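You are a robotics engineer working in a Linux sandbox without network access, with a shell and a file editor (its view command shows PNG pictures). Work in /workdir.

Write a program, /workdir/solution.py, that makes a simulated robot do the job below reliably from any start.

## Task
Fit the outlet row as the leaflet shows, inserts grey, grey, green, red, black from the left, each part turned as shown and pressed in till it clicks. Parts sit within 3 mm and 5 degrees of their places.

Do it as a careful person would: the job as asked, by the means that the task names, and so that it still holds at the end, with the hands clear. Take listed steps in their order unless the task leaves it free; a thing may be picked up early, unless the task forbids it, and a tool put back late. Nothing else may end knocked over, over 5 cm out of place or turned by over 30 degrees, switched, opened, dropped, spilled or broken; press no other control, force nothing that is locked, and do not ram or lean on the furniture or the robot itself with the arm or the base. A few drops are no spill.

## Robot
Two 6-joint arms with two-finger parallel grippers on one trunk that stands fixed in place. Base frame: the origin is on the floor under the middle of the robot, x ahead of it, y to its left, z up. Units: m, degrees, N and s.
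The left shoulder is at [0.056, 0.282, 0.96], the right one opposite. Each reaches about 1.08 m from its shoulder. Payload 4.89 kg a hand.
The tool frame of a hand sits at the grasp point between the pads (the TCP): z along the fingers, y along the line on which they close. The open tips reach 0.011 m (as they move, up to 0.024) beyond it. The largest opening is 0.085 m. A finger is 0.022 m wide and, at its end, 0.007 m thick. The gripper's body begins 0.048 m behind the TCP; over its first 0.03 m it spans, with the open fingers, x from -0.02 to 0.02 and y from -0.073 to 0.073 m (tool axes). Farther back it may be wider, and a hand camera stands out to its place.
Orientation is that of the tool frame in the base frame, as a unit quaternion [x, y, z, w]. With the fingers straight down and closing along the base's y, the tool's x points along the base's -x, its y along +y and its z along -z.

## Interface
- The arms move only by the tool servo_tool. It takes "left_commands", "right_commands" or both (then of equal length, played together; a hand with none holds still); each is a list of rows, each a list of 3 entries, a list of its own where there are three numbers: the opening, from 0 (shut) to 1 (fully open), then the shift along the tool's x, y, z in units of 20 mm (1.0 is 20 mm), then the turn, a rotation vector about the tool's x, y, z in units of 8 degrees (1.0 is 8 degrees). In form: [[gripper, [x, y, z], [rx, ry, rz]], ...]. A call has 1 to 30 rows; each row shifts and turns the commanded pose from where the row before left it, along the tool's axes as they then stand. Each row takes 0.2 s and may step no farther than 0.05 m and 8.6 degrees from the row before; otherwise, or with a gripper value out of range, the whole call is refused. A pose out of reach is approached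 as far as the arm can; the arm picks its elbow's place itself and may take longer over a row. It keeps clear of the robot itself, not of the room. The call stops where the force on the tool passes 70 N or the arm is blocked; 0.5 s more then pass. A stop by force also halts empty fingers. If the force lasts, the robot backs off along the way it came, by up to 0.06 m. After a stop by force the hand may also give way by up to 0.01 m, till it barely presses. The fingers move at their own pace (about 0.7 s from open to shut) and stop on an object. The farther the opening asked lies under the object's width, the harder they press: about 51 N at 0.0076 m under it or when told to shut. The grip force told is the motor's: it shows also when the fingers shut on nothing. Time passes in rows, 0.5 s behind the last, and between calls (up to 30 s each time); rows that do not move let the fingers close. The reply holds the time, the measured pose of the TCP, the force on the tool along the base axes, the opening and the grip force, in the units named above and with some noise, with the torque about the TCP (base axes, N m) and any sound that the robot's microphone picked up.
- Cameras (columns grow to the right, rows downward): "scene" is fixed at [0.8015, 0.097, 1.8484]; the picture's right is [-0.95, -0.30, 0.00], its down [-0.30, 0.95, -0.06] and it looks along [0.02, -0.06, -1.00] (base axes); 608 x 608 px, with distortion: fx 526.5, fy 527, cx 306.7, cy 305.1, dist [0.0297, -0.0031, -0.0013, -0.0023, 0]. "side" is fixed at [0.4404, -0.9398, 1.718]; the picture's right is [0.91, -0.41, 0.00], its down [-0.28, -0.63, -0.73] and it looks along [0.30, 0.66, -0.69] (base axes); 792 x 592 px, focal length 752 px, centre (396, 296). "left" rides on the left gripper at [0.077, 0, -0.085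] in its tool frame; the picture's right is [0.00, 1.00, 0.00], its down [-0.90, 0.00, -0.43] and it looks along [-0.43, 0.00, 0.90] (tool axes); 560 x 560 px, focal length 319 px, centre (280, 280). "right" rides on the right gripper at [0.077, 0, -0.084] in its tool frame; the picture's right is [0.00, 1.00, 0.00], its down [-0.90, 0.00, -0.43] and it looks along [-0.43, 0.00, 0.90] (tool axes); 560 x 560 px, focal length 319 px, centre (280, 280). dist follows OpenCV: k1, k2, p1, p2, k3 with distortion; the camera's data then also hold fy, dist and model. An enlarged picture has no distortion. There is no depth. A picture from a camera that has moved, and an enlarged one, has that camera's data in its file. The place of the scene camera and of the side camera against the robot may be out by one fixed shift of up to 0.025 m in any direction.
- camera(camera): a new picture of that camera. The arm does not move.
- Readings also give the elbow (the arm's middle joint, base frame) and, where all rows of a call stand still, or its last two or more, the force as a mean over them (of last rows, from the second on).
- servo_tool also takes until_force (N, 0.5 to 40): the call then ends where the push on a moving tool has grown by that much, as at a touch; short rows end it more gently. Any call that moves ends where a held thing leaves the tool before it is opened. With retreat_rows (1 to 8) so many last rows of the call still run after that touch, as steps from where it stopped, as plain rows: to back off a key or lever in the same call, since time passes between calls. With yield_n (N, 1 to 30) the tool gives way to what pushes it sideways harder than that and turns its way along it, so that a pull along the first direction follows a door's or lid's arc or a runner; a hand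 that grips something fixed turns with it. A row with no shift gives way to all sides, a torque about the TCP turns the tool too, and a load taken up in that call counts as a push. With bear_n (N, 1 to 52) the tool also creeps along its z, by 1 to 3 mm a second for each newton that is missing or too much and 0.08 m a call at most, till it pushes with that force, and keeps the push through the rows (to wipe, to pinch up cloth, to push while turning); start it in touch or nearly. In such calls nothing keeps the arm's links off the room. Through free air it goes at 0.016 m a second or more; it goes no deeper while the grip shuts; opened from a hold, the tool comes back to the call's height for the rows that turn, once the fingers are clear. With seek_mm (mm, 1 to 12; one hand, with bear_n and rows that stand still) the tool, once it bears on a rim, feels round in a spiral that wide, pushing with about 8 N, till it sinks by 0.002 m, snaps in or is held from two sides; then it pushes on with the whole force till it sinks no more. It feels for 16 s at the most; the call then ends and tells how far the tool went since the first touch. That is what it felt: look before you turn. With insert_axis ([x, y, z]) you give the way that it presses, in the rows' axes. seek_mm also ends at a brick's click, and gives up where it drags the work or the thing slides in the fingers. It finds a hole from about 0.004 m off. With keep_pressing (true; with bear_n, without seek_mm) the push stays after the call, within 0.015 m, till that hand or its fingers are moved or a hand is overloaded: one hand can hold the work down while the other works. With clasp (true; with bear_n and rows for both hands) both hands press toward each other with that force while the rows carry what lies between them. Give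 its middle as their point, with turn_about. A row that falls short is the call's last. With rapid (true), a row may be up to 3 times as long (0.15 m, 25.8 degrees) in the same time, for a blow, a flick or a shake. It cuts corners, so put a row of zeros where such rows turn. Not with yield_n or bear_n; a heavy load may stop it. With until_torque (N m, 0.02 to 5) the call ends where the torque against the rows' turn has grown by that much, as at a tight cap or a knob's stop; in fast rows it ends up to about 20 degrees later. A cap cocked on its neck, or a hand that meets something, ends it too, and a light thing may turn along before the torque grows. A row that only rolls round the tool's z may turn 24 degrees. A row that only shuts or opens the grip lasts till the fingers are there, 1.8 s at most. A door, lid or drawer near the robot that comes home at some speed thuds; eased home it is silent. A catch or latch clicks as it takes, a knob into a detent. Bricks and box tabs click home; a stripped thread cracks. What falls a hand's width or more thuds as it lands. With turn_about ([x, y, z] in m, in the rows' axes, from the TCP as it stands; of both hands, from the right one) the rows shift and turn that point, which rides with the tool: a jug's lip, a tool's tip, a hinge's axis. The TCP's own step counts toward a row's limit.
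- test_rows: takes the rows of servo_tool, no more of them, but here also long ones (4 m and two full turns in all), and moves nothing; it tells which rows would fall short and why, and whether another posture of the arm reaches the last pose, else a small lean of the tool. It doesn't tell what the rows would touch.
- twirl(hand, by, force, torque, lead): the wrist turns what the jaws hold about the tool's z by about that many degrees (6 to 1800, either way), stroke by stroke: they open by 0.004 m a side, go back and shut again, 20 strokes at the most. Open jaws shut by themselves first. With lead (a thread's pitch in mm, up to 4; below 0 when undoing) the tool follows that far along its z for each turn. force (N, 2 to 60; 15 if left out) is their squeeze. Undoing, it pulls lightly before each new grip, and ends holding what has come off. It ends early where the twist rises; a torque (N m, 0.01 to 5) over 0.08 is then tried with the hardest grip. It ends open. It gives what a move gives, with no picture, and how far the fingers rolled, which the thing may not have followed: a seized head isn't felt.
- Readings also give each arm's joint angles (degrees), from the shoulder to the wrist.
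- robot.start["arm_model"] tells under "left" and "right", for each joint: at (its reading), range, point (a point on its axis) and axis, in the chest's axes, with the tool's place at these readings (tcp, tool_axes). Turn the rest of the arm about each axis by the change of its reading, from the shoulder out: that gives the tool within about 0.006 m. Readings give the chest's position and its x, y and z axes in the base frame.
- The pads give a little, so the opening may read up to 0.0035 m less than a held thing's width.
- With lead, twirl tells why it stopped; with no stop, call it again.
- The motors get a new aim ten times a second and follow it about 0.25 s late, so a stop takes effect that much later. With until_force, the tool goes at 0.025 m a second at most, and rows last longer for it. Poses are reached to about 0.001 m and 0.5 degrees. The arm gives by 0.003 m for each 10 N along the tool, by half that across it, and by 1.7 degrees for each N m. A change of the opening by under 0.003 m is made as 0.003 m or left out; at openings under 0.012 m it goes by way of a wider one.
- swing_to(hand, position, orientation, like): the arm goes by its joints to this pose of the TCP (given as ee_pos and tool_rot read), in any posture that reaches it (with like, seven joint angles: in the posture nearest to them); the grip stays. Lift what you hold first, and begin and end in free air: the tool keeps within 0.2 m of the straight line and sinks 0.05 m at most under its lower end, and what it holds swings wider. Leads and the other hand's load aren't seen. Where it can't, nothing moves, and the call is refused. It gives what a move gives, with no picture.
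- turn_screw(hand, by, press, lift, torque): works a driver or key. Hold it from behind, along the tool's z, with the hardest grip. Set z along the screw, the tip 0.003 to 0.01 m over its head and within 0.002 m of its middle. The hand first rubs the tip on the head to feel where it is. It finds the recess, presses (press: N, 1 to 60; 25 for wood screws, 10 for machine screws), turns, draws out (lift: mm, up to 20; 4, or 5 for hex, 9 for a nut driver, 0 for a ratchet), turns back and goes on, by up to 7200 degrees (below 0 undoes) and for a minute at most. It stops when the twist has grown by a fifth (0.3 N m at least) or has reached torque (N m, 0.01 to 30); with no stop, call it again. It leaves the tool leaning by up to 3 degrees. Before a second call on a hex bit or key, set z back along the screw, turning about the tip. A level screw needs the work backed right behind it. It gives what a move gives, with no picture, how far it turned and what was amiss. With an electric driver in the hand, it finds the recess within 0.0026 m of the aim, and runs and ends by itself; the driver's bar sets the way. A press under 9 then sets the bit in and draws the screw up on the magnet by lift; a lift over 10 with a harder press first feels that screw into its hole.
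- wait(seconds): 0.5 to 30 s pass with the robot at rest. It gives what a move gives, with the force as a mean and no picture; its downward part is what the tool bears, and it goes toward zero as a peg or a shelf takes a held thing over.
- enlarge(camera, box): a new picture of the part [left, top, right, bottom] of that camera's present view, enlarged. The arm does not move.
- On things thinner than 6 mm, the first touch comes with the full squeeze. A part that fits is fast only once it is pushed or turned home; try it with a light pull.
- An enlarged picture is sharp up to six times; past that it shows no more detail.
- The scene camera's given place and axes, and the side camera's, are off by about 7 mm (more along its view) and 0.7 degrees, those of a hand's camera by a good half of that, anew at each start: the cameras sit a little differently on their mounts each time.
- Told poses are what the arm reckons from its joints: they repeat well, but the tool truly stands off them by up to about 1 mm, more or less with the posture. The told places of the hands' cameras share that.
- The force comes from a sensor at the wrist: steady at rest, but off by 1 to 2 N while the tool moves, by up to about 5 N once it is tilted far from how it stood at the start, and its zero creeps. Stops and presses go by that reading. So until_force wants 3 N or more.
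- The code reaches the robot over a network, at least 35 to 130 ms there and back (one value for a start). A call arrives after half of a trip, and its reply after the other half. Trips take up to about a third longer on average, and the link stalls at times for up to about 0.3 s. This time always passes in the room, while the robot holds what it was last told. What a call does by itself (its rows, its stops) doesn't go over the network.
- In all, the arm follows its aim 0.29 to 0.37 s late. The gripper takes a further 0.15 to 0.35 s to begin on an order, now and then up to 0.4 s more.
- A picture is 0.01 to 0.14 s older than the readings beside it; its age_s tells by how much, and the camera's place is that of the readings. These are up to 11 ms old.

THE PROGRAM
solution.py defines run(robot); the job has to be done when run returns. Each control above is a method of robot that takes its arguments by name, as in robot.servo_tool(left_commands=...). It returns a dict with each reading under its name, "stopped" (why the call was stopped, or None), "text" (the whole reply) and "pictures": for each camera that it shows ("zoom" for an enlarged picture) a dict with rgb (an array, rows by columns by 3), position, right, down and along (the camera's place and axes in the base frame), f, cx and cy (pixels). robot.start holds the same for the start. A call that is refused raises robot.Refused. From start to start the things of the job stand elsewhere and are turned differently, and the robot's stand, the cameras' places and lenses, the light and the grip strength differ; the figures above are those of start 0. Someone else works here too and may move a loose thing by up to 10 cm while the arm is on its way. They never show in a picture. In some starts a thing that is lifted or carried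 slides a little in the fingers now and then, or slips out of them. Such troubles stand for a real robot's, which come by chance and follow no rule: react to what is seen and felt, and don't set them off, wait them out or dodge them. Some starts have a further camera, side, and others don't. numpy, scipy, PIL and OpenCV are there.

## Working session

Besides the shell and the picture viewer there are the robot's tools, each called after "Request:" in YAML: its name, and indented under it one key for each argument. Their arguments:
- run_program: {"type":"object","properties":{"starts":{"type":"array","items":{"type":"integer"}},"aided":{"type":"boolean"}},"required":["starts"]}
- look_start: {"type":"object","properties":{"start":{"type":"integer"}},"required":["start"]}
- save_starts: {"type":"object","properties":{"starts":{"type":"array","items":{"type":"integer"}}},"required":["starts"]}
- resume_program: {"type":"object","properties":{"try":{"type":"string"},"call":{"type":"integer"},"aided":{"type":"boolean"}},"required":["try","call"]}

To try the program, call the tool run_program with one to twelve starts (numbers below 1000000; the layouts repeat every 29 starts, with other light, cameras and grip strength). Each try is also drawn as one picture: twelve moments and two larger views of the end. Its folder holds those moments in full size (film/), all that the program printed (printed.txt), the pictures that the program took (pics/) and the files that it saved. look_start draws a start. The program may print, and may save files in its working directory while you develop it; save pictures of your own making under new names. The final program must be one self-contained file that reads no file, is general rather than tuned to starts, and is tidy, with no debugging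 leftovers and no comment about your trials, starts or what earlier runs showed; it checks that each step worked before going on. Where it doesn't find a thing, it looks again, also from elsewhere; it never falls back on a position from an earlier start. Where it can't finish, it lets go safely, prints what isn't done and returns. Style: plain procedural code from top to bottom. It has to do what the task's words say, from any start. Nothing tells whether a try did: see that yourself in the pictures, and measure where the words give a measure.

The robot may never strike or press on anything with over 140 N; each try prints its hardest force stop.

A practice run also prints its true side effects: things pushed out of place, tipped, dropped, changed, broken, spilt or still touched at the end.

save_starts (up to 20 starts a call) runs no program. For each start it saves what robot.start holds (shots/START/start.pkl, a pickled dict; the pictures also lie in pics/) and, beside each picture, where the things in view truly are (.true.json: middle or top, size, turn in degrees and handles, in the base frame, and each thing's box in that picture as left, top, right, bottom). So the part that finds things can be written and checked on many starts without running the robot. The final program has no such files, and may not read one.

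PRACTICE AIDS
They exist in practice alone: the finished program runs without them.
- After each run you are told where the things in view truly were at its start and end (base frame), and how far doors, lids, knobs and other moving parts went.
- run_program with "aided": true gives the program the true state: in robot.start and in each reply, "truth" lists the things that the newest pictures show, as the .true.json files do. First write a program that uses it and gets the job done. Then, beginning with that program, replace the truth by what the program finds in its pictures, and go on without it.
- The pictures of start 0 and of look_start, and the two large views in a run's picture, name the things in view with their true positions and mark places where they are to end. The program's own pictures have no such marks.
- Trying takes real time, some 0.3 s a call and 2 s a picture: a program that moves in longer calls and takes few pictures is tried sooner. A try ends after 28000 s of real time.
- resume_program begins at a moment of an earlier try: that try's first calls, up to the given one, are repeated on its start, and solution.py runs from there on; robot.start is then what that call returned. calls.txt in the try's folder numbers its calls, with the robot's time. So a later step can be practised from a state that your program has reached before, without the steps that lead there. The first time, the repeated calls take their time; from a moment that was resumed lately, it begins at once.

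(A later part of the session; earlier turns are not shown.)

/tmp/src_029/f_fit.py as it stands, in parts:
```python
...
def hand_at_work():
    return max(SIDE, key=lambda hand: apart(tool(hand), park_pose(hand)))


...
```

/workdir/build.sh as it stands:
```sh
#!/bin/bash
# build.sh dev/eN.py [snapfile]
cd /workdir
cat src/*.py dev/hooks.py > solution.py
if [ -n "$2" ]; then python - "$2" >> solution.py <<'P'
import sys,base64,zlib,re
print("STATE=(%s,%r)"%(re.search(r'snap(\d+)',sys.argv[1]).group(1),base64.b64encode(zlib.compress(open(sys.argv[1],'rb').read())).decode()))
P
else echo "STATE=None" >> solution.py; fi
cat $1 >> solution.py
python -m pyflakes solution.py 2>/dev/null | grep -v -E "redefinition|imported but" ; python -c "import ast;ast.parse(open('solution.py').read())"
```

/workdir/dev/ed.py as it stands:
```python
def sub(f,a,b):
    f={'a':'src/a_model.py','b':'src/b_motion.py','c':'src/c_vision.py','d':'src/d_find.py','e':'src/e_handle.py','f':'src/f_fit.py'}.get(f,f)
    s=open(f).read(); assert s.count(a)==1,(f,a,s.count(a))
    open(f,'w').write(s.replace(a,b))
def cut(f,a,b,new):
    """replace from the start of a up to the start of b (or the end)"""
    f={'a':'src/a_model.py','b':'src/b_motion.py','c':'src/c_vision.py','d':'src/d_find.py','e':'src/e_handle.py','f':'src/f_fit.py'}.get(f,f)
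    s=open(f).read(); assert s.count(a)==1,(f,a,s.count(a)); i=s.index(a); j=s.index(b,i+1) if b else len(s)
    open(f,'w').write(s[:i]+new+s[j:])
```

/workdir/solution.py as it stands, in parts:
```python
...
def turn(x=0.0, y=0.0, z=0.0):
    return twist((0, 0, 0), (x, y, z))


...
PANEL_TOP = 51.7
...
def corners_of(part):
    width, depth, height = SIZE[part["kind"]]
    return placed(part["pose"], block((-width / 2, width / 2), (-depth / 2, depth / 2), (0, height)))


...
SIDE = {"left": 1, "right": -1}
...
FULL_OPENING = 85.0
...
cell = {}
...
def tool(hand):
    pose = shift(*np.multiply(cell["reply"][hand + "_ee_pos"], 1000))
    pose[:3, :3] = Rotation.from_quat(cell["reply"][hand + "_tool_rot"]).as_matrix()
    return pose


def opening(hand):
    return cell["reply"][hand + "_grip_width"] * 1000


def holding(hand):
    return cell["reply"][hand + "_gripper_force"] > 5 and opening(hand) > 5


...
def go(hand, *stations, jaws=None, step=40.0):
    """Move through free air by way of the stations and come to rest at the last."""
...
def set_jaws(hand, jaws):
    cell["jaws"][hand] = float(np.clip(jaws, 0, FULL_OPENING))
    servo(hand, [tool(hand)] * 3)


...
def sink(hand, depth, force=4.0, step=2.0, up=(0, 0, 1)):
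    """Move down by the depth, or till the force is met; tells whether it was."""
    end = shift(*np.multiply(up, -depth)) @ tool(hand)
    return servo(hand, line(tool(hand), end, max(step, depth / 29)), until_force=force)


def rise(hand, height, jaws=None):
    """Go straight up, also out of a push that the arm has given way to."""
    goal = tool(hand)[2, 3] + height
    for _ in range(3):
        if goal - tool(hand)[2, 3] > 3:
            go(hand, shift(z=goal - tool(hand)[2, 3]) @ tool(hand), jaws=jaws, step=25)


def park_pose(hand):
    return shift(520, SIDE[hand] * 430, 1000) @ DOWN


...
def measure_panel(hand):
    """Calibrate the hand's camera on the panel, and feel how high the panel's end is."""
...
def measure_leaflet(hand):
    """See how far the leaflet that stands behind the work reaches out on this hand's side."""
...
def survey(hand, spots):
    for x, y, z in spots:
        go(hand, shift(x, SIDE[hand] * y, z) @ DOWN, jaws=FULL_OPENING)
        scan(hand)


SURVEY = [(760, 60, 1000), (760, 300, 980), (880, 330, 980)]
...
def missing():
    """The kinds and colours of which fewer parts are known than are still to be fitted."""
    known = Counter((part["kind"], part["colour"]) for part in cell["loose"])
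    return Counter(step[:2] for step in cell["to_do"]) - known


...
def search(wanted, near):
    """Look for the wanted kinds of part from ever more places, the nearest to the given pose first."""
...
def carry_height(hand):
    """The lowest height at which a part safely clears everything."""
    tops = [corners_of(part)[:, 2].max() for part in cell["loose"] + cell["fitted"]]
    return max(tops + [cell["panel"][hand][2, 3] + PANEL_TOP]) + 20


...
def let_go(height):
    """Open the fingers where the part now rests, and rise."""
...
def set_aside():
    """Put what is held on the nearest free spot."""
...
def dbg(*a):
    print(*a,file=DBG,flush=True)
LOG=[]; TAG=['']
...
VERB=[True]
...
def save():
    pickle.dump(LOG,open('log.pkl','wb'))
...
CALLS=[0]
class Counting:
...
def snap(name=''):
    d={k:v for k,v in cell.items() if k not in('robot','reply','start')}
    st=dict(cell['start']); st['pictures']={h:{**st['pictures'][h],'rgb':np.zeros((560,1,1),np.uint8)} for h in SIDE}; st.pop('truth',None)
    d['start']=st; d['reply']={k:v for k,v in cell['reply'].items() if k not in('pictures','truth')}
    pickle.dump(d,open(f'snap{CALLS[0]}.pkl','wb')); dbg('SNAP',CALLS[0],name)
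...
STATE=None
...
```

```bash
cd /workdir; cat src/e_handle.py
```

```text
# ---------------------------------------------------------------- choosing a grip

# Ways to hold a part: the fingertips' height above its underside, the width between the pads, the
# most that the hand may lean, and the quarter turns at which the fingers may stand round it.
ALL_ROUND = (0, 90, 180, 270)
HOLDS = {"box": [(33.0, 69.3, 30, ALL_ROUND)],
         "insert": [(18.0, 69.0, 30, ALL_ROUND), (31.5, 44.5, 0, ALL_ROUND)],
         "jack": [(9.7, 17.0, 30, (0, 180))],
         "frame": [(7.4, 14.8, 30, (90, 270))],
         "cover": [(6.8, 55.0, 30, ALL_ROUND)]}


def grips_for(kind):
    """Each grip has the tool's pose in the part's frame, the width held and the opening that clears it."""
    for rank, (height, width, most_lean, quarters) in enumerate(HOLDS[kind]):
        leans = [lean for lean in (0, 10, -10, 15, -15, 20, -20, 25, -25, 30, -30) if abs(lean) <= most_lean]
        for lean, quarter, x in itertools.product(leans, quarters, (35.5, -35.5) if kind == "frame" else (0,)):
            pose = shift(x, 0, height) @ turn(z=quarter) @ turn(y=-lean) @ DOWN @ shift(z=-tip(width))
            yield {"pose": pose, "height": height, "width": width, "open": width + (5 if kind == "jack" else 8),
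                   "lean": abs(lean), "cost": abs(lean) + 40 * rank, "rest": np.eye(4)}


# Where the pads may take a part that has tipped over: the height above its underside, and its widths there.
WAISTS = {"box": [(43.0, 69.3, 69.3), (12.0, 63.0, 63.0)], "insert": [(26.7, 69.0, 69.0)],
          "jack": [(8.1, 17.0, 15.0)], "cover": [(6.6, 55.0, 55.0)]}
# The slants at which it may then be let go, and what each costs: from up to 30 degrees it falls upright.
SLANTS = {0: 0, 15: 6, 30: 20, 90: 200, 95: 210, 180: 400}


def rolling_grips(part):
    """Grips in which the hand can roll a part about the line on which the fingers close; rest is its pose then."""
    kind, pose = part["kind"], part["pose"]
    body, reach = corners_of({**part, "pose": np.eye(4)}), 0.3 * SIZE[kind][0]
    for (height, *widths), quarter, angle in itertools.product(WAISTS[kind], ALL_ROUND, range(-180, 180, 5)):
        width, attitude = widths[quarter % 180 // 90], turn(z=quarter) @ turn(y=-angle) @ DOWN
        lean = slant(pose @ attitude @ DOWN)
        if lean > 51 or wrist_turn(pose @ attitude) > 140 or (width < SIZE[kind][0] - 3 and abs(angle) < 80):
            continue
        for slope, sign in itertools.product(SLANTS, (1, -1)):
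            end_lean = abs((angle - sign * slope + 180) % 360 - 180)
            rest = turn(y=sign * slope) @ turn(z=-quarter) @ shift(z=-SIZE[kind][2] / 2)
            rest = shift(z=-lowest(kind, rest)) @ rest
            for aside, depth in itertools.product((0, reach, -reach), (9, 6, 3, 0, -2, -4) if end_lean <= 50 else ()):
                grip = turn(z=quarter) @ shift(aside, 0, height) @ turn(y=-angle) @ DOWN @ shift(z=depth - tip(width))
                tips = block((-11, 11), (-width / 2, width / 2), (tip(width),))
                if (placed(inv(grip), body)[:, 2].min() > -44 and placed(rest @ grip, tips)[:, 2].min() > 1.4
                        and placed(pose @ grip, tips)[:, 2].min() > cell["panel"]["left"][2, 3] + 1.4):
                    yield {"pose": grip, "height": 0, "width": width, "open": SIZE[kind][1] + 8, "rest": rest, "rolls": True,
                           "cost": SLANTS[slope] + max(lean, end_lean) + 0.2 * (lean + end_lean) - 1.5 * depth + 0.5 * abs(aside)}


def clearance(hand, pose, jaws, part):
    """The least gap between the hand, coming straight down to the pose, and anything but the part."""
    points = placed(pose, hand_points(jaws))
    panel = cell["panel"][hand]
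    blocks = [(other["pose"], SIZE[other["kind"]]) if not tipped(other) else
              (shift(*middle_of(other["kind"], other["pose"])), np.multiply(SIZE[other["kind"]][1], (1.3, 1.3, 0.6)))
              for other in cell["loose"] + cell["fitted"] if other is not part]
    blocks += [(panel @ shift(x, y), (width, depth, PANEL_TOP)) for x, y, width, depth in STRIPS]
    left, right = (cell["leaflet"][side] for side in SIDE)
    leaflet = panel @ LEAFLET @ shift((right - left) / 2, 150, -10)
    gaps = [points[points[:, 2].argmin(), 2] - panel[2, 3] - 8 if placed(inv(pose), points[points[:, 2].argmin()])[2] < -40 else 100]
    for origin, (width, depth, height) in blocks + [(leaflet, (left + right, 300, 10))]:
        local = placed(inv(origin), points)
        beyond = np.c_[np.abs(local[:, :2]) - (width / 2, depth / 2), local[:, 2] - height]
        gaps.append((norm(np.maximum(beyond, 0), axis=1) + np.minimum(beyond.max(1), 0)).min())
    return min(gaps)


def carry_height(hand):
    """The lowest height at which a part safely clears everything."""
    tops = [corners_of(part)[:, 2].max() for part in cell["loose"] + cell["fitted"]]
    return max(tops + [cell["panel"][hand][2, 3] + PANEL_TOP]) + 20


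def lifted(hand, pose, grip):
    """The tool pose that holds the part above the given pose of it, high enough to clear everything."""
    sag = 55 if "rolls" in grip else 0
    return shift(z=max(carry_height(hand) + sag - pose[2, 3], 30)) @ pose @ grip["pose"]


def wrist_turn(pose):
    return abs(heading(pose @ DOWN))


def bumps_at(pose):
    """How often fingers that stood like this have met something."""
    return sum(apart(pose, bump) < 15 and abs(pose[:3, 1] @ bump[:3, 1]) > 0.9 for bump in cell["bumps"])


def plan(part, goal, most_lean, least_gap=1.5):
    """The best hand and grip for taking the part to the goal, which is given in the panel's frame."""
    options = []
    for hand, grip, quarter in itertools.product(SIDE, grips_for(part["kind"]), ALL_ROUND if part["kind"] == "box" else (0,)):
        start, end = part["pose"] @ turn(z=quarter), cell["panel"][hand] @ goal
        turns = [wrist_turn(pose @ grip["pose"]) for pose in (start, end)]
        bumps = bumps_at(start @ grip["pose"])
        if grip["lean"] <= most_lean and max(turns) < 140 and bumps < 2:
            far_side = -SIDE[hand] * (start[1, 3] + end[1, 3])
            options.append((grip["cost"] + 0.06 * sum(turns) + 0.01 * far_side + 100 * bumps, hand, grip, start, end))
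    for _, hand, grip, start, end in sorted(options, key=lambda option: option[0]):
        if (reachable(hand, lifted(hand, start, grip), lifted(hand, end, grip), start @ grip["pose"], end @ grip["pose"])
                and clearance(hand, start @ grip["pose"], grip["open"], part) > least_gap):
            return hand, grip, start
    return None


# ---------------------------------------------------------------- picking up and setting down

def call_up(hand):
    """Clear the bench of the other hand."""
    other = OTHER[hand]
    if apart(tool(other), park_pose(other)) > 20:
        travel(other, park_pose(other))


def travel(hand, goal, jaws=None):
    """Go to the goal by way of a height at which the fingers clear everything."""
    floor = carry_height(hand) + 35
    stations = [shift(z=max(0, floor - pose[2, 3])) @ pose for pose in (tool(hand), goal)]
    go(hand, *stations, goal, jaws=jaws)


def pick(hand, part, grip, pose):
    """Take the part and lift it."""
    kind, closing = part["kind"], (pose @ grip["pose"])[:3, 1]
    up = (0, 0, 1) - closing * closing[2]
    up /= norm(up)
    call_up(hand)
    headroom = max(68 - grip["height"], 45) if on_bench(part) or "rolls" in grip else 35
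    travel(hand, shift(*up * headroom) @ pose @ grip["pose"], jaws=max(grip["open"], 45))
    if "rolls" not in grip:
        seen = inspect(hand, kind, pose, [part["colour"]])
        if not seen:
            raise lost(part, f"the {kind} is not where it was")
        part["pose"] = seen["pose"]
        pose = min((seen["pose"] @ turn(z=quarter) for quarter in ALL_ROUND), key=lambda turned: norm(offset(turned, pose)[1]))
    goal = pose @ grip["pose"]
    cell["jaws"][hand] = grip["open"]
    line_up(hand, shift(*up * (headroom - 12)) @ goal)
    sink(hand, (tool(hand) - goal)[:3, 3] @ up, 6, 3, up)
    if (tool(hand) - goal)[:3, 3] @ up > 3:
        cell["bumps"].append(goal)
        raise lost(part, f"the fingers met something on the way to the {kind}")
    set_jaws(hand, grip["width"] - (7 if kind == "jack" else 3.5))
    note("gripped", round(opening(hand), 1), cell["reply"][hand + "_gripper_force"], vec(tool(hand)[:3, 3] - goal[:3, 3]))
    if not (holding(hand) and -4 < opening(hand) - grip["width"] < 2.5):
        raise lost(part, f"the fingers did not close on the {kind}")
    forget(part)
    cell["latched"] = False
    held = inv(grip["pose"])
    held[[0, 2], 3] = (inv(tool(hand)) @ pose)[[0, 2], 3]
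    cell["load"] = {"hand": hand, "part": part, "grip": grip, "held": held}
    go(hand, shift(z=lifted(hand, pose, grip)[2, 3] - goal[2, 3]) @ tool(hand), step=25)


def see_held():
    """Measure how the part sits in the fingers, in which it may have slid."""
    hand, part, grip, held = (cell["load"][key] for key in ("hand", "part", "grip", "held"))
    if not holding(hand):
        raise slipped()
    guess, edges = tool(hand) @ held, edges_of(part)
    view = look_closely(hand, corners_of({**part, "pose": guess}))
    tipping = (5, 0.01) if abs(held[1, 0]) > 0.7 else (0.01, 5)
    firm = fit(view, edges, guess, LYING, 2.5)
    pads = tool(hand) @ shift(z=tip(grip["width"]) - 5)
    starts = [shift(z=-drop) @ pads @ turn(y=angle) @ inv(pads) @ guess for angle in (0, 10, -10) for drop in (0, 3, 6, 9)]
    slid = best_fit(view, edges, starts, (10, 10, 10, *tipping, 10), 2.5)
    pose = slid if support(view, edges, slid) > support(view, edges, firm) + 0.15 else firm
    note("held", vec(np.r_[offset(guess, firm)][[0, 1, 5]], 2), round(support(view, edges, firm), 2), "SLID" if pose is slid else "free", vec(np.r_[offset(guess, slid)]), round(support(view, edges, slid), 2))
    if support(view, edges, pose, 1.5) < 0.45:
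        raise Trouble(f"the {part['kind']} sits badly in the fingers")
    cell["load"]["held"] = inv(tool(hand)) @ pose


def let_go(height):
    """Open the fingers where the part now rests, and rise."""
    load, cell["load"] = cell["load"], None
    hand, part = load["hand"], load["part"]
    pose = tool(hand) @ load["held"]
    if "rolls" in load["grip"]:
        cell["lost"] = {**part, "pose": pose}
    else:
        part["pose"] = as_in_leaflet(shift(*pose[:3, 3]) @ turn(z=heading(pose)), hand)
        cell["loose"].append(part)
    set_jaws(hand, load["grip"]["open"] if "rolls" in load["grip"] else load["grip"]["width"] + 5)
    rise(hand, height)


def on_bench(part):
    return part["pose"][2, 3] < cell["panel"]["left"][2, 3] + 5 and slant(part["pose"]) < 4


def foot_of(part):
    """Points round the part's outline, just above the bench."""
    sides = placed(part["pose"], rectangle(*SIZE[part["kind"]][:2], 0, 0)[:, :3])
    return np.vstack([sides, corners_of(part)[::2]]) + (0, 0, 5)


def room_round(part, pose):
    """The least gap between the part, standing on the bench at the pose, and the other parts."""
    there = {**part, "pose": pose}
    return min([min(gap_to(other, foot_of(there)).min(), gap_to(there, foot_of(other)).min())
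                for other in cell["loose"] if other is not part and on_bench(other)] + [100])


def gap_to_panel(part):
    return gap_to({"kind": "panel", "pose": cell["panel"]["left"]}, foot_of(part)).min()


def free_spots(part, near, room=20):
    """Places on the bench, in the panel's frame, with room to grip the part again; the handiest first."""
    panel, spots = cell["panel"]["left"], []
    for x, y in itertools.product(range(-390, 391, 15), range(-150, 151, 10)):
        there = {**part, "pose": panel @ shift(x, y)}
        if abs(y) + SIZE[part["kind"]][1] / 2 < 170 and gap_to_panel(there) > room + 2:
            spots.append((apart(there["pose"], near), shift(x, y)))
    spots.sort(key=lambda spot: spot[0])
    return (spot for _, spot in spots if room_round(part, panel @ spot) > room)


def set_down(spot):
    hand, part, grip, held = (cell["load"][key] for key in ("hand", "part", "grip", "held"))
    pose = cell["panel"][hand] @ spot
    go(hand, lifted(hand, pose, grip), shift(z=30) @ pose @ inv(held))
    sink(hand, 40, 5, 3)
    note("set down", vec((tool(hand) @ held)[:3, 3] - pose[:3, 3]))
    let_go(60)
    part["pose"][2, 3] = pose[2, 3]


def way_down(hand, part, grip, spots):
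    """The first of the spots, with a turn, at which the part can be set down in this grip, or None."""
    for quarter, spot in itertools.product((0, 90, -90, 180) if "rolls" in grip else (0, 90)[:1 + (part["kind"] != "frame")], spots):
        spot = spot @ turn(z=quarter) @ grip["rest"]
        pose = cell["panel"][hand] @ spot
        if (wrist_turn(pose @ grip["pose"]) < 140 and reachable(hand, lifted(hand, pose, grip), pose @ grip["pose"])
                and clearance(hand, pose @ grip["pose"], grip["open"], part) > 5):
            return spot
    return None


def set_aside():
    """Put what is held on the nearest free spot."""
    hand, part, grip = (cell["load"][key] for key in ("hand", "part", "grip"))
    spot = way_down(hand, part, grip, list(free_spots(part, tool(hand))))
    if spot is None:
        raise Trouble(f"there is no room to set the {part['kind']} down")
    set_down(spot)


def roll(part):
    """Take a part that has tipped over and set it down on a roomy spot, upright or nearer to it."""
    pose = part["pose"]
    near = shift(780, np.clip(pose[1, 3], -330, 330))
    spots = [spot for room in (50, 35, 22) for spot in itertools.islice(free_spots(part, near, room), 0, 40, 8)]
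    hands = sorted(SIDE, key=lambda hand: -SIDE[hand] * pose[1, 3])[:1 if abs(pose[1, 3]) > 200 else 2]
    for grip in sorted(rolling_grips(part), key=lambda grip: grip["cost"] + 100 * bumps_at(pose @ grip["pose"])):
        start = pose @ grip["pose"]
        for hand in hands:
            if clearance(hand, start, grip["open"], part) > 2 and reachable(hand, start, lifted(hand, pose, grip)):
                spot = way_down(hand, part, grip, spots)
                if spot is not None:
                    note("roll", hand, round(slant(pose)), "->", round(slant(spot)), fmt(start @ DOWN), "->", fmt(cell["panel"][hand] @ spot @ grip["pose"] @ DOWN))
                    pick(hand, part, grip, pose)
                    return set_down(spot)
    raise Trouble(f"the {part['kind']} has tipped over and cannot be got at")


def relay(part, goal):
    """Move the part to a spot from which one hand can take it to the goal. Tells whether that could be done."""
    panel = cell["panel"]["left"]
    spots = list(itertools.islice(free_spots(part, panel @ shift(goal[0, 3], -120)), 0, 60, 6))
    for spot in spots + [spot @ turn(z=90) for spot in spots if part["kind"] != "frame"]:
        way = plan(part, spot, 30)
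        pose, part["pose"] = part["pose"], panel @ spot
        onward = way and plan(part, goal, MOST_LEAN[part["kind"]])
        part["pose"] = pose
        if onward:
            note("relay", way[0], way[1]["lean"], vec(spot[:3, 3]))
            pick(way[0], part, *way[1:])
            set_down(spot)
            return True
    return False


# ---------------------------------------------------------------- touching and sliding

def pressing_point(part):
    """The opening with which to press on a part, and the fingertips' place on it."""
    if part["kind"] == "insert":
        return {"grey": (0, shift(z=30.3)), "red": (18, shift(z=41.8))}.get(part["colour"], (0, shift(z=36.5)))
    return {"box": (0, shift(z=4.1)), "jack": (0, shift(z=16.2)),
            "frame": (0, shift(35.5, 0, 12.4)), "cover": (41, shift(z=13.3))}[part["kind"]]


def touch(first_hand, part, towards=(0, 0, 0)):
    """Rest the fingertips on the part, if need be off its middle in the given direction.
    Gives the hand that does so and how much higher than thought the part lies."""
    jaws, point = pressing_point(part)
    stances = sorted((part["pose"] @ point @ turn(z=quarter) for quarter in ALL_ROUND), key=lambda pose: abs(heading(pose)))
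    headroom = max(SIZE[part["kind"]][2] - point[2, 3], 0) + 10
    if on_bench(part):
        headroom = PANEL_TOP + 8 - point[2, 3]
    for lean, aside, stance, hand in itertools.product((0, 10, 20), (0, 3, 6, 10, 15), stances[:3], (first_hand, OTHER[first_hand])):
        pose = shift(*np.multiply(towards, aside)) @ stance @ turn(y=-lean) @ DOWN @ shift(z=-tip(jaws))
        if reachable(hand, pose, shift(z=headroom + 30) @ pose) and clearance(hand, pose, jaws, part) > 1.5:
            break
    else:
        raise Trouble(f"the fingers cannot get at the {part['kind']}")
    call_up(hand)
    if apart(tool(hand), pose) > 50:
        travel(hand, shift(z=headroom + 10) @ pose, jaws=jaws)
    else:
        go(hand, shift(z=max(headroom + 10, tool(hand)[2, 3] - pose[2, 3])) @ pose, jaws=jaws)
    line_up(hand, shift(z=headroom) @ pose, twisted=0.5)
    if not sink(hand, headroom + 8, 4, 2):
        raise lost(part, f"the {part['kind']} is not under the fingers")
    return hand, tool(hand)[2, 3] - pose[2, 3]


def drag(hand, part, target):
    """Slide and turn the part to the target with the fingertips resting on it."""
    way = target[:3, 3] - part["pose"][:3, 3]
    hand, excess = touch(hand, part, way / max(norm(way), 1))
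    note("drag", hand, round(excess, 1), vec(way), round(heading(inv(part["pose"]) @ target), 2))
    if excess > 4:
        raise lost(part, f"the fingers met something above the {part['kind']}")
    end = target @ inv(part["pose"]) @ tool(hand)
    servo(hand, line(tool(hand), end, 2.5) + [end] * 2, bear_n=6)
    note("dragged", vec(np.r_[offset(end, tool(hand))]))
    part["pose"] = target
    rise(hand, 70 - pressing_point(part)[1][2, 3] if on_bench(part) else 30)
    return hand


def hand_for(pose):
    return "left" if pose[1, 3] > 0 else "right"


def slide_clear(part):
    """Slide a part that cannot be gripped and lifted where it lies to where it can."""
    panel, start = cell["panel"]["left"], part["pose"]
    least_room, depth = min(room_round(part, start), 4) - 0.5, gap_to_panel(part)
    for distance, angle in itertools.product((20, 35, 50, 65), range(0, 360, 45)):
        way = panel[:3, :3] @ turn(z=angle)[:3, 0] * distance
        path = [shift(*way * share) @ start for share in (0.25, 0.5, 0.75, 1)]
        along_tunnel = depth > -1.5 or angle % 180 == 0
        if (along_tunnel and gap_to_panel({**part, "pose": path[-1]}) > 8
                and np.abs(placed(inv(panel), foot_of({**part, "pose": path[-1]}))[:, 1]).max() < 175
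                and all(room_round(part, pose) > least_room and gap_to_panel({**part, "pose": pose}) > min(depth, 4) - 0.5 for pose in path)
                and any(clearance("left", path[-1] @ grip["pose"], grip["open"], part) > 6
                        for grip in grips_for(part["kind"]) if grip["cost"] == 0)):
            drag(hand_for(start), part, path[-1])
            return
    raise Trouble(f"the {part['kind']} cannot be got at")


def in_tunnel(part):
    x, y, _ = placed(inv(cell["panel"]["left"]), part["pose"][:3, 3])
    return on_bench(part) and abs(x) < 185 and abs(y) < 40


def fish_out(part):
    """Take a jack that lies under the panel out through the nearest opening."""
    hand = hand_for(part["pose"])
    for _ in range(4):
        panel = cell["panel"][hand]
        lies = inv(panel) @ part["pose"]
        middle = panel @ shift(min(SLOT_X, key=lambda x: abs(x - lies[0, 3]))) @ turn(z=90 * round(heading(lies) / 90))
        if apart(middle, part["pose"]) < 1.5 and norm(offset(middle, part["pose"])[1]) < 6:
            break
        hand = drag(hand, part, middle)
        seen = inspect(hand, "jack", middle)
        if not seen:
            raise lost(part, "the jack under the panel is out of sight")
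        part["pose"] = seen["pose"]
    for spot in itertools.islice(free_spots(part, part["pose"]), 20):
        way = plan(part, spot, 0, least_gap=-6)
        if way:
            pick(way[0], part, *way[1:])
            return set_aside()
    raise Trouble("the jack under the panel cannot be reached")
```

```bash
cd /workdir; cat src/f_fit.py; cat dev/m_tumble.py; cat dev/drops.py; cat dev/ed.py dev/stat.py dev/pics.py
```

```text
# ---------------------------------------------------------------- fitting

# A part's underside above the bench when it is home, how far above that it first meets what takes
# it, and how far above it rests before it is pressed.
SEAT = {"box": 9.8, "insert": 27.9, "jack": 58.2, "frame": 56.2, "cover": 58.2}
ENTRY = {"box": 42.0, "insert": 26.2, "jack": 6.2, "frame": 13.0, "cover": 10.4}
PROUD = {"box": 1.3, "insert": 1.3, "jack": 4.4, "frame": 1.3, "cover": 1.3}
# How far above its seat it may be let go, and how far the hand that puts it in may lean.
LET_GO = {"box": 16.0, "insert": 16.0, "jack": 5.0, "frame": 10.5, "cover": 7.9}
MOST_LEAN = {"box": 25, "insert": 20, "jack": 10, "frame": 30, "cover": 10}


def receiver(kind, x):
    """The edges that show where a part goes, in the panel's frame."""
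    slot = min(SLOT_X, key=lambda slot: abs(slot - x))
    if kind == "box":
        empty = [step[2] for step in cell["to_do"] if step[0] == "box"]
        return np.vstack([BOARD] + [moved(OPENING, x) if x in empty else moved(OUTLINE["box"], x, SEAT["box"]) for x in SLOT_X])
    if kind == "insert":
        return moved(OUTLINE["box"], slot, SEAT["box"])
    if kind == "jack":
        return moved(edges_of({"kind": "insert", "colour": "black"}), slot, SEAT["insert"])
    if kind == "frame":
        return np.vstack([moved(edges_of({"kind": "insert", "colour": colour}), x, SEAT["insert"]) for colour, x in zip(ROW, SLOT_X)])
    return moved(OUTLINE["frame"], 0, SEAT["frame"])


def see_goal(goal):
    """Where the held part has to go, as seen by the camera that also sees it in the fingers."""
    hand, part, held = (cell["load"][key] for key in ("hand", "part", "held"))
    kind, nominal = part["kind"], cell["panel"][hand] @ goal
    width = {"box": 90, "frame": 180}.get(kind, 44)
    view = look_closely(hand, placed(nominal, block((-width, width), (-50, 50), (ENTRY[kind],))))
    if kind == "frame":
        bars = [block((-184, 184), (y - 7, y + 7), (0, 12.4)) for y in (-34.8, 34.8)]
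        bars += [block((x - 7.5, x + 7.5), (-41, 41), (0, 12.4)) for x in np.arange(-177.5, 178, 71)]
        for bar in bars:
            hide(view, placed(tool(hand) @ held, bar))
    else:
        hide(view, corners_of({**part, "pose": tool(hand) @ held}))
    edges = moved(receiver(kind, goal[0, 3]), -goal[0, 3], -goal[2, 3])
    edges = edges[in_sight(view, placed(nominal, edges[:, :3]))]
    if len(edges) < 12:
        return nominal
    pose = fit(view, edges, nominal, LYING if kind == "jack" else (10, 10, 0.05, 0.01, 0.01, 0.01), 2.5)
    note("goal", vec(np.r_[offset(nominal, pose)][[0, 1, 5]], 2), round(support(view, edges, pose), 2))
    return pose if apart(pose, nominal) < 2.5 else nominal


def put_in(goal):
    """Lower the held part into its place, feeling for the way in where it meets the rim, and let go."""
    hand, part, grip = (cell["load"][key] for key in ("hand", "part", "grip"))
    kind, nominal = part["kind"], cell["panel"][hand] @ goal
    above = shift(z=ENTRY[kind] + (12 if kind == "jack" else 20)) @ nominal @ grip["pose"]
    go(hand, lifted(hand, nominal, grip), above)
    for attempt in range(4):
        see_held()
        end = see_goal(goal)
        aim = end @ inv(cell["load"]["held"])
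        line_up(hand, shift(z=ENTRY[kind] + 4) @ aim, 0.45, 0.25 if kind in ("insert", "frame") else 0.6)
        sink(hand, ENTRY[kind] + 6, 5)
        short = tool(hand)[2, 3] - aim[2, 3]
        note("left over", round(short, 1), "of", ENTRY[kind], vec(np.r_[offset(aim, tool(hand))]))
        if kind == "jack" or (attempt and short > LET_GO[kind]):
            servo(hand, [tool(hand)] * 3, bear_n=40 if kind == "jack" else 10, seek_mm=3, insert_axis=(-tool(hand)[2, :3]).tolist())
            short = tool(hand)[2, 3] - aim[2, 3]
            note("left over", round(short, 1), vec(tool(hand)[:3, 3] - aim[:3, 3]))
        if cell["latched"] or short < LET_GO[kind]:
            let_go(30)
            part["pose"] = shift(z=PROUD[kind]) @ end
            return hand
        go(hand, shift(z=above[2, 3] - tool(hand)[2, 3]) @ tool(hand), above)
    raise Trouble(f"the {kind} does not go in")


def straighten(hand, part, goal):
    """Turn an insert that lies in its box square with the row; once latched it would stay askew and bar the frame."""
    for _ in range(5):
        seen = inspect(hand, "insert", part["pose"], [part["colour"]])
        if not seen:
            return hand
        part["pose"] = seen["pose"]
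        askew = heading(inv(cell["panel"][hand] @ goal) @ part["pose"])
        note("askew", round(askew, 2))
        if abs(askew) < 0.45 or cell["latched"]:
            break
        hand = drag(hand, part, part["pose"] @ turn(z=-askew))
    return hand


def press(hand, part):
    """Press the part, ever harder, till it clicks."""
    hand, excess = touch(hand, part)
    heights = [tool(hand)[2, 3]]
    if excess > 2.5:
        raise lost(part, f"the {part['kind']} does not lie in its place")
    for force in (18, 28, 38, 46, 52):
        if not cell["latched"]:
            servo(hand, [tool(hand)] * 4, bear_n=force)
            heights.append(tool(hand)[2, 3])
    rise(hand, SIZE[part["kind"]][2] - pressing_point(part)[1][2, 3] + 30)
    note("press", hand, vec(excess + np.array(heights) - heights[0]), "click" if cell["latched"] else "NO CLICK")


def find(kind, colour, goal):
    """The loose part of this kind that is nearest to the goal."""
    search([(kind, colour)], tool(hand_at_work()))
    parts = [part for part in cell["loose"] if (part["kind"], part["colour"]) == (kind, colour)]
    if not parts:
        raise Trouble(f"no {kind} was found")
    return min(parts, key=lambda part: apart(part["pose"], cell["panel"]["left"] @ goal))


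def lies_at(part, goal):
    """Whether the part lies in its place, so that it only wants pressing."""
    move, rotation = offset(cell["panel"]["left"] @ goal, part["pose"])
    askew = (rotation[2] + 45) % 90 - 45 if part["kind"] == "box" else rotation[2]
    return norm(move[:2]) < 3 and move[2] < PROUD[part["kind"]] + 2 and slant(part["pose"]) < 3 and abs(askew) < 8


def bring(part, goal):
    """Take the part to its place, first making it easier to get at if need be. Gives the hand that did."""
    kind = part["kind"]
    if lies_at(part, goal):
        return hand_at_work()
    for _ in range(4):
        covered = on_bench(part) and gap_to_panel(part) < 1
        way = None if covered else plan(part, goal, MOST_LEAN[kind])
        if way:
            note("direct", way[0], way[1]["lean"], fmt(way[2] @ way[1]["pose"] @ DOWN))
            pick(way[0], part, *way[1:])
            return put_in(goal)
        if covered or not relay(part, goal):
            slide_clear(part)
    raise Trouble(f"the {kind} cannot be brought to its place")


def recover():
    """Find a part that was lost, and roll it upright if it has tipped over."""
    for _ in range(6):
        if cell["lost"]:
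            track_down(cell["lost"])
        fallen = [part for part in cell["loose"] if tipped(part)]
        if not fallen:
            return
        roll(fallen[0])
    raise Trouble(f"the {fallen[0]['kind']} does not come upright")


def fit_next():
    """Fit the part that is next in turn, or raise Trouble."""
    recover()
    for part in [part for part in cell["loose"] if part["kind"] == "jack" and in_tunnel(part)]:
        fish_out(part)
    kind, colour, x = cell["to_do"][0]
    goal = shift(x, 0, SEAT[kind])
    part = find(kind, colour, goal)
    hand = bring(part, goal)
    if kind == "insert":
        hand = straighten(hand, part, goal)
    if not cell["latched"]:
        press(hand, part)
    if not cell["latched"]:
        # Parts that look alike may each latch in one place only: offer it the next one.
        if kind in ("insert", "jack") and [step[:2] for step in cell["to_do"][1:2]] == [(kind, colour)]:
            cell["to_do"][:2] = cell["to_do"][1::-1]
            part["pose"] = shift(z=-PROUD[kind]) @ part["pose"]
        raise Trouble(f"the {kind} did not click")
    forget(part)
    cell["fitted"].append({**part, "pose": cell["panel"][hand] @ goal})
    cell["to_do"].pop(0)
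    cell.update(latched=False, bumps=[])


def back_off():
    """After trouble: set down what is held, and bring the hand up clear of the work."""
    hand = hand_at_work()
    if cell["load"]:
        rise(hand, max(10, carry_height(hand) - (tool(hand) @ cell["load"]["held"])[2, 3]))
        set_aside()
    elif holding(hand):
        set_jaws(hand, opening(hand) + 6)
    rise(hand, carry_height(hand) + 50 - tool(hand)[2, 3])


def prepare():
    """Measure the panel with each hand and map the loose parts."""
    for hand in SIDE:
        go(hand, park_pose(hand))
    for hand in SIDE:
        measure_panel(hand)
        measure_leaflet(hand)
        survey(hand, SURVEY)
        go(hand, park_pose(hand))
    search(list(missing()), cell["panel"]["left"])
import random
RNG=random.Random()
_pis=place_in_space
def place_in_space(hand,kind,middle,span,count):
    dbg('  views from',len(LOG),span); r=_pis(hand,kind,middle,span,count)
    if not span: show_truth({'box':'flush'}.get(kind,kind),shift(*middle))
    return r
def upset(part,want):
    keep=dict(SLANTS); SLANTS.clear(); SLANTS.update(want)
    try: roll(part)
    finally: SLANTS.clear(); SLANTS.update(keep)
def attempt(f):
    for i in range(4):
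        try: f(); return True
        except Trouble as t:
            dbg('TROUBLE',CALLS[0],len(LOG),t)
            for _ in range(3):
                try: back_off(); break
                except Trouble as t: dbg('TROUBLE2',t)
            snap('retry')
    return False
def run(robot):
    robot=Counting(robot); VERB[0]=False
    try:
        if STATE: restore(robot)
        else: begin(robot); TAG[0]='prep'; prepare()
        attempt(recover)
        for kind in RNG.sample(['box','insert','jack','cover'],4)[:N]:
            part=RNG.choice([p for p in cell['loose'] if p['kind']==kind and gap_to_panel(p)>10 and p['pose'][0,3]<900])
            name=(kind,part['colour']); dbg('=====',name,fmt(part['pose'])); snap('upset')
            if not attempt(lambda: upset(part,{90:0,85:5})): continue
            if RNG.random()<0.7:
                if attempt(lambda: track_down(cell['lost'])):
                    attempt(lambda: [upset(p,{180:0,165:5,150:20}) for p in cell['loose'] if tipped(p)])
            snap('recover'); dbg('RESULT',attempt(recover))
            if cell['lost'] or any(tipped(p) for p in cell['loose']): break
        for h in SIDE: travel(h,park_pose(h))
    except Trouble as t:
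        dbg('FATAL',t)
    finally:
        save()
N=4
# deliberate drops, to practise the recovery
import random
RNG=random.Random()
DROP={'in':None,'load':None,'p':0.35,'n':0}
_servo2=servo
def servo(hand,poses,**o):
    L=cell['load']
    if L is not DROP['load']:
        DROP['load']=L
        DROP['in']=RNG.randint(3,34) if L and RNG.random()<DROP['p'] and L['part']['kind'] in KINDS and DROP.get('last')!=cell['to_do'][0] else None
    if not L or DROP['in'] is None or 'bear_n' in o: return _servo2(hand,poses,**o)
    cost=1 if 'until_force' not in o else 0.5
    k=int(DROP['in']/cost)
    if k>=len(poses):
        DROP['in']-=len(poses)*cost; return _servo2(hand,poses,**o)
    DROP['in']=None; DROP['last']=cell['to_do'][0]; DROP['n']+=1
    poses=poses[:k+3]; rows=[]
    for i,(last,pose) in enumerate(zip([tool(hand)]+poses,poses)):
        move,rot=offset(last,pose)
        rows.append([(cell['jaws'][hand] if i<k else min(85,L['grip']['width']+12))/85,(move/20).tolist(),(rot/8).tolist()])
    cell['jaws'][hand]=min(85,L['grip']['width']+12)
    cell['reply']=ask('servo_tool',**{hand+'_commands':rows},**o)
    set_jaws(hand,cell['jaws'][hand]) if False else None
    dbg('DROP',L['part']['kind'],fmt(tool(hand)@L['held']))
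    raise slipped()
_pis=place_in_space
def place_in_space(views,kind,floor):
    r=_pis(views,kind,floor); show_truth({'box':'flush','insert':'insert'}.get(kind,kind),floor if r is None else r); return r
KINDS=list(SIZE)
def sub(f,a,b):
    f={'a':'src/a_model.py','b':'src/b_motion.py','c':'src/c_vision.py','d':'src/d_find.py','e':'src/e_handle.py','f':'src/f_fit.py'}.get(f,f)
    s=open(f).read(); assert s.count(a)==1,(f,a,s.count(a))
    open(f,'w').write(s.replace(a,b))
def cut(f,a,b,new):
    """replace from the start of a up to the start of b (or the end)"""
    f={'a':'src/a_model.py','b':'src/b_motion.py','c':'src/c_vision.py','d':'src/d_find.py','e':'src/e_handle.py','f':'src/f_fit.py'}.get(f,f)
    s=open(f).read(); assert s.count(a)==1,(f,a,s.count(a)); i=s.index(a); j=s.index(b,i+1) if b else len(s)
    open(f,'w').write(s[:i]+new+s[j:])
import sys,re,glob
for d in sorted(glob.glob(f'runs/{sys.argv[1]}_start*'),key=lambda d:int(d.split('start')[1])):
    out=[];step=''
    for l in open(d+'/dbg.txt'):
        if l.startswith('SNAP'): step=' '.join(re.findall(r"'(\w+)'",l))+' '+l.split()[-1].rstrip(')')
        m=re.search(r'SLID \[(.*?)\] (\S+)',l)
        if m:
            v=list(map(float,m.group(1).split()))
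            if max(map(abs,v[:3]))>2 or max(map(abs,v[3:]))>2.5: out.append(f'   slid {step} {v} {m.group(2)}')
        if l.startswith(('TROUBLE','FATAL','DROP','  placed','  TRUE','  relay','  turned')): out.append(f'   {l.strip()[:110]} <{step}>')
        if 'pop' in l: out.append('   POP '+l[:80])
        if l.startswith('END'): out.insert(0,l.strip())
    print(d.split('start')[1],f"({int(d.split('start')[1])%29})",*[o+'\n' for o in out[:int(sys.argv[2]) if len(sys.argv)>2 else 14]],end='')
import sys,pickle,numpy as np
from PIL import Image,ImageDraw
# pics.py cols W run:idx,idx ...
cols,W=int(sys.argv[1]),int(sys.argv[2]);items=[]
for a in sys.argv[3:]:
    r,ii=a.split(':');L=pickle.load(open(f'/workdir/runs/{r}/log.pkl','rb'))
    items+=[(r,int(i),L[int(i)]['pic']['rgb']) for i in ii.split(',')]
im=Image.new('RGB',(W*cols,W*((len(items)+cols-1)//cols)))
for k,(r,i,p) in enumerate(items):
    a=Image.fromarray(p).resize((W,W),Image.LANCZOS); ImageDraw.Draw(a).text((3,3),f"{r} {i}",fill=(255,255,0)); im.paste(a,((k%cols)*W,(k//cols)*W))
im.save('/tmp/m.png')
```

```bash
cd /workdir; cat > dev/m_flip.py <<'E'
_ail=as_in_leaflet
def as_in_leaflet(pose,hand):
    p=_ail(pose,hand)
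    return p@turn(z=180) if pose[2,3]<cell['panel'][hand][2,3]+5 else p
E
cat dev/m_flip.py dev/main.py > /tmp/mm.py; ./build.sh /tmp/mm.py; tail -5 solution.py
```

```text
    except Trouble as t:
        dbg('FATAL',t)
    finally:
        save()
STOP=99
```

Request:
run_program:
  starts: [4,9]

```text
start 4: the program ran to its end; ended at 1395 s after 694 calls; force stops 0; side effects: none; picture: runs/036_start4/film.png
truly, at the start (base frame, m): flush box middle [0.929, 0.268, 0.762], turned -84.0 degrees; flush box middle [0.705, 0.151, 0.762], turned -99.0 degrees; flush box middle [0.69, -0.003, 0.762], turned -93.0 degrees; flush box middle [0.677, -0.112, 0.762], turned -105.0 degrees; flush box middle [0.946, -0.245, 0.762], turned -71.0 degrees; power insert middle [0.68, 0.261, 0.758], turned -14.0 degrees; power insert middle [0.816, 0.419, 0.758], turned -98.0 degrees; charger insert middle [0.809, 0.289, 0.758], turned -82.0 degrees; aerial insert middle [0.93, 0.383, 0.761], turned 29.0 degrees; data insert middle [0.687, 0.372, 0.758], turned -105.0 degrees; network jack middle [0.711, -0.178, 0.748], turned -93.0 degrees; network jack middle [0.743, -0.251, 0.748], turned -104.0 degrees; five-way frame middle [0.943, 0.002, 0.746], turned -89.0 degrees; power cover middle [0.661, -0.29, 0.747], turned -91.0 degrees; power cover middle [0.841, -0.287, 0.747], turned -11.0 degrees; charger cover middle [0.748, -0.317, 0.747], turned -89.0 degrees
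truly, at the end (base frame, m): flush box middle [0.82, 0.142, 0.772], turned -90.0 degrees; flush box middle [0.82, 0.071, 0.772], turned -90.0 degrees; flush box middle [0.82, 0.0, 0.772], turned -90.0 degrees; flush box middle [0.82, -0.071, 0.772], turned -90.0 degrees; flush box middle [0.82, -0.142, 0.772], turned -90.0 degrees; power insert middle [0.82, 0.142, 0.786], turned 90.0 degrees; power insert middle [0.82, 0.071, 0.786], turned 90.0 degrees; charger insert middle [0.82, 0.0, 0.786], turned 90.0 degrees; aerial insert middle [0.82, -0.071, 0.789], turned 90.0 degrees; data insert middle [0.82, -0.142, 0.786], turned 90.0 degrees; network jack middle [0.82, -0.153, 0.807], turned 90.0 degrees; network jack middle [0.82, -0.132, 0.807], turned 90.0 degrees; five-way frame middle [0.963, -0.108, 0.746], turned -88.0 degrees; power cover middle [0.661, -0.29, 0.747], turned -91.0 degrees; power cover middle [0.841, -0.287, 0.747], turned -11.0 degrees; charger cover middle [0.748, -0.317, 0.747], turned -89.0 degrees
12 fitted

start 9: the program ran to its end; ended at 1486 s after 786 calls; force stops 0; side effects: none; picture: runs/036_start9/film.png
truly, at the start (base frame, m): flush box middle [0.954, 0.255, 0.762], turned -73.0 degrees; flush box middle [0.697, 0.13, 0.762], turned -73.0 degrees; flush box middle [0.698, 0.026, 0.762], turned -88.0 degrees; flush box middle [0.699, -0.081, 0.762], turned -86.0 degrees; flush box middle [0.949, -0.25, 0.762], turned -116.0 degrees; power insert middle [0.73, 0.265, 0.758], turned 7.0 degrees; power insert middle [0.788, 0.37, 0.758], turned -90.0 degrees; charger insert middle [0.841, 0.279, 0.758], turned -87.0 degrees; aerial insert middle [0.982, 0.386, 0.761], turned 23.0 degrees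; data insert middle [0.664, 0.406, 0.758], turned -87.0 degrees; network jack middle [0.712, -0.177, 0.748], turned -61.0 degrees; network jack middle [0.727, -0.245, 0.748], turned -74.0 degrees; five-way frame middle [0.953, -0.001, 0.746], turned -91.0 degrees; power cover middle [0.698, -0.41, 0.747], turned -95.0 degrees; power cover middle [0.789, -0.274, 0.747], turned -22.0 degrees; charger cover middle [0.671, -0.301, 0.747], turned -88.0 degrees
truly, at the end (base frame, m): flush box middle [0.82, 0.142, 0.772], turned -90.0 degrees; flush box middle [0.82, 0.071, 0.772], turned -90.0 degrees; flush box middle [0.82, 0.0, 0.772], turned -90.0 degrees; flush box middle [0.82, -0.071, 0.772], turned -90.0 degrees; flush box middle [0.82, -0.142, 0.772], turned -90.0 degrees; power insert middle [0.82, 0.142, 0.786], turned 90.0 degrees; power insert middle [0.82, 0.071, 0.786], turned 90.0 degrees; charger insert middle [0.82, 0.0, 0.786], turned 90.0 degrees; aerial insert middle [0.82, -0.071, 0.789], turned 90.0 degrees; data insert middle [0.82, -0.142, 0.786], turned 90.0 degrees; network jack middle [0.82, -0.153, 0.807], turned 90.0 degrees; network jack middle [0.82, -0.132, 0.807], turned 90.0 degrees; five-way frame middle [0.965, -0.177, 0.746], turned -91.0 degrees; power cover middle [0.698, -0.41, 0.747], turned -95.0 degrees; power cover middle [0.789, -0.274, 0.747], turned -22.0 degrees; charger cover middle [0.671, -0.301, 0.747], turned -88.0 degrees
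12 fitted
```

```bash
cd /workdir; python - <<'E'
exec(open('dev/ed.py').read())
cut('f','def back_off():',None,'')
s=open('src/f_fit.py').read().rstrip('\n')+'\n'; open('src/f_fit.py','w').write(s)
sub('e','''    tops = [corners_of(part)[:, 2].max() for part in cell["loose"] + cell["fitted"]]
    return max(tops + [cell["panel"][hand][2, 3] + PANEL_TOP]) + 20
''','''    tops = [corners_of(part)[:, 2].max() for part in cell["loose"] + cell["fitted"]]
    return max(tops + [cell["panel"][hand][2, 3] + PANEL_TOP]) + 20
''')
open('src/g_run.py','w').write('''

# ---------------------------------------------------------------- the job

def prepare():
    """Measure the panel with each hand and map the loose parts."""
    for hand in SIDE:
        go(hand, park_pose(hand))
    for hand in SIDE:
        if hand not in cell["leaflet"]:
            measure_panel(hand)
            measure_leaflet(hand)
            survey(hand, SURVEY)
            go(hand, park_pose(hand))
    search(list(missing()), cell["panel"]["left"])


def back_off():
    """After trouble: set down what is held, and bring the hand up clear of the work."""
    hand = hand_at_work()
    if cell["load"]:
        rise(hand, max(10, carry_height(hand) - (tool(hand) @ cell["load"]["held"])[2, 3]))
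        set_aside()
    elif holding(hand):
        set_jaws(hand, opening(hand) + 6)
    clear = carry_height(hand) + 50 if hand in cell["panel"] else park_pose(hand)[2, 3]
    rise(hand, clear - tool(hand)[2, 3])


def withdraw():
    """Lower what is still held till it rests, let go of it, and take both hands off the bench."""
    if cell["load"]:
        sink(cell["load"]["hand"], 150, 5, 3)
        let_go(60)
    for hand in SIDE:
        rise(hand, park_pose(hand)[2, 3] - tool(hand)[2, 3])
        go(hand, park_pose(hand), jaws=FULL_OPENING)


def persist(step, tries, remedy=None):
    """Carry out a step, with the remedy after each trouble. Tells whether it went through."""
    for _ in range(tries):
        try:
            step()
            return True
        except Trouble as trouble:
            print(f"Trouble: {trouble}.")
            if remedy:
                persist(remedy, 3)
    return False


def run(robot):
    begin(robot)
    going = persist(prepare, 3, back_off)
    while going and cell["to_do"]:
        going = persist(fit_next, 8, back_off)
    persist(withdraw, 3)
    left_over = [f"{colour} {kind}" if colour else kind for kind, colour, _ in cell["to_do"]]
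    print(f"Not fitted: {', '.join(left_over)}." if left_over else "The row is complete: every part clicked home.")
''')
open('dev/main.py','w').write('''
_run,_fit_next,_back_off=run,fit_next,back_off
STOP=99
def fit_next():
    if len(cell['fitted'])>=STOP: cell['to_do'].clear(); return
    step=cell['to_do'][0]; snap(str(step)); TAG[0]=str(step)
    try: _fit_next()
    except Trouble as t:
        dbg('TROUBLE',CALLS[0],len(LOG),t); raise
def back_off():
    try: _back_off()
    except Trouble as t:
        dbg('TROUBLE2',CALLS[0],len(LOG),t); raise
def print(*a,**k):
    import builtins
    if k or not a[0].startswith('Trouble'): builtins.print(*a,**k)
def run(robot):
    global begin,prepare
    robot=Counting(robot); VERB[0]=False; TAG[0]='prep'
    if STATE:
        begin=restore; prepare=lambda:None
    try: _run(robot)
    finally:
        dbg('END',len(cell['fitted']),'fitted'); save()
''')
E
./build.sh dev/main.py; wc -l solution.py
```

```text
1654 solution.py
```

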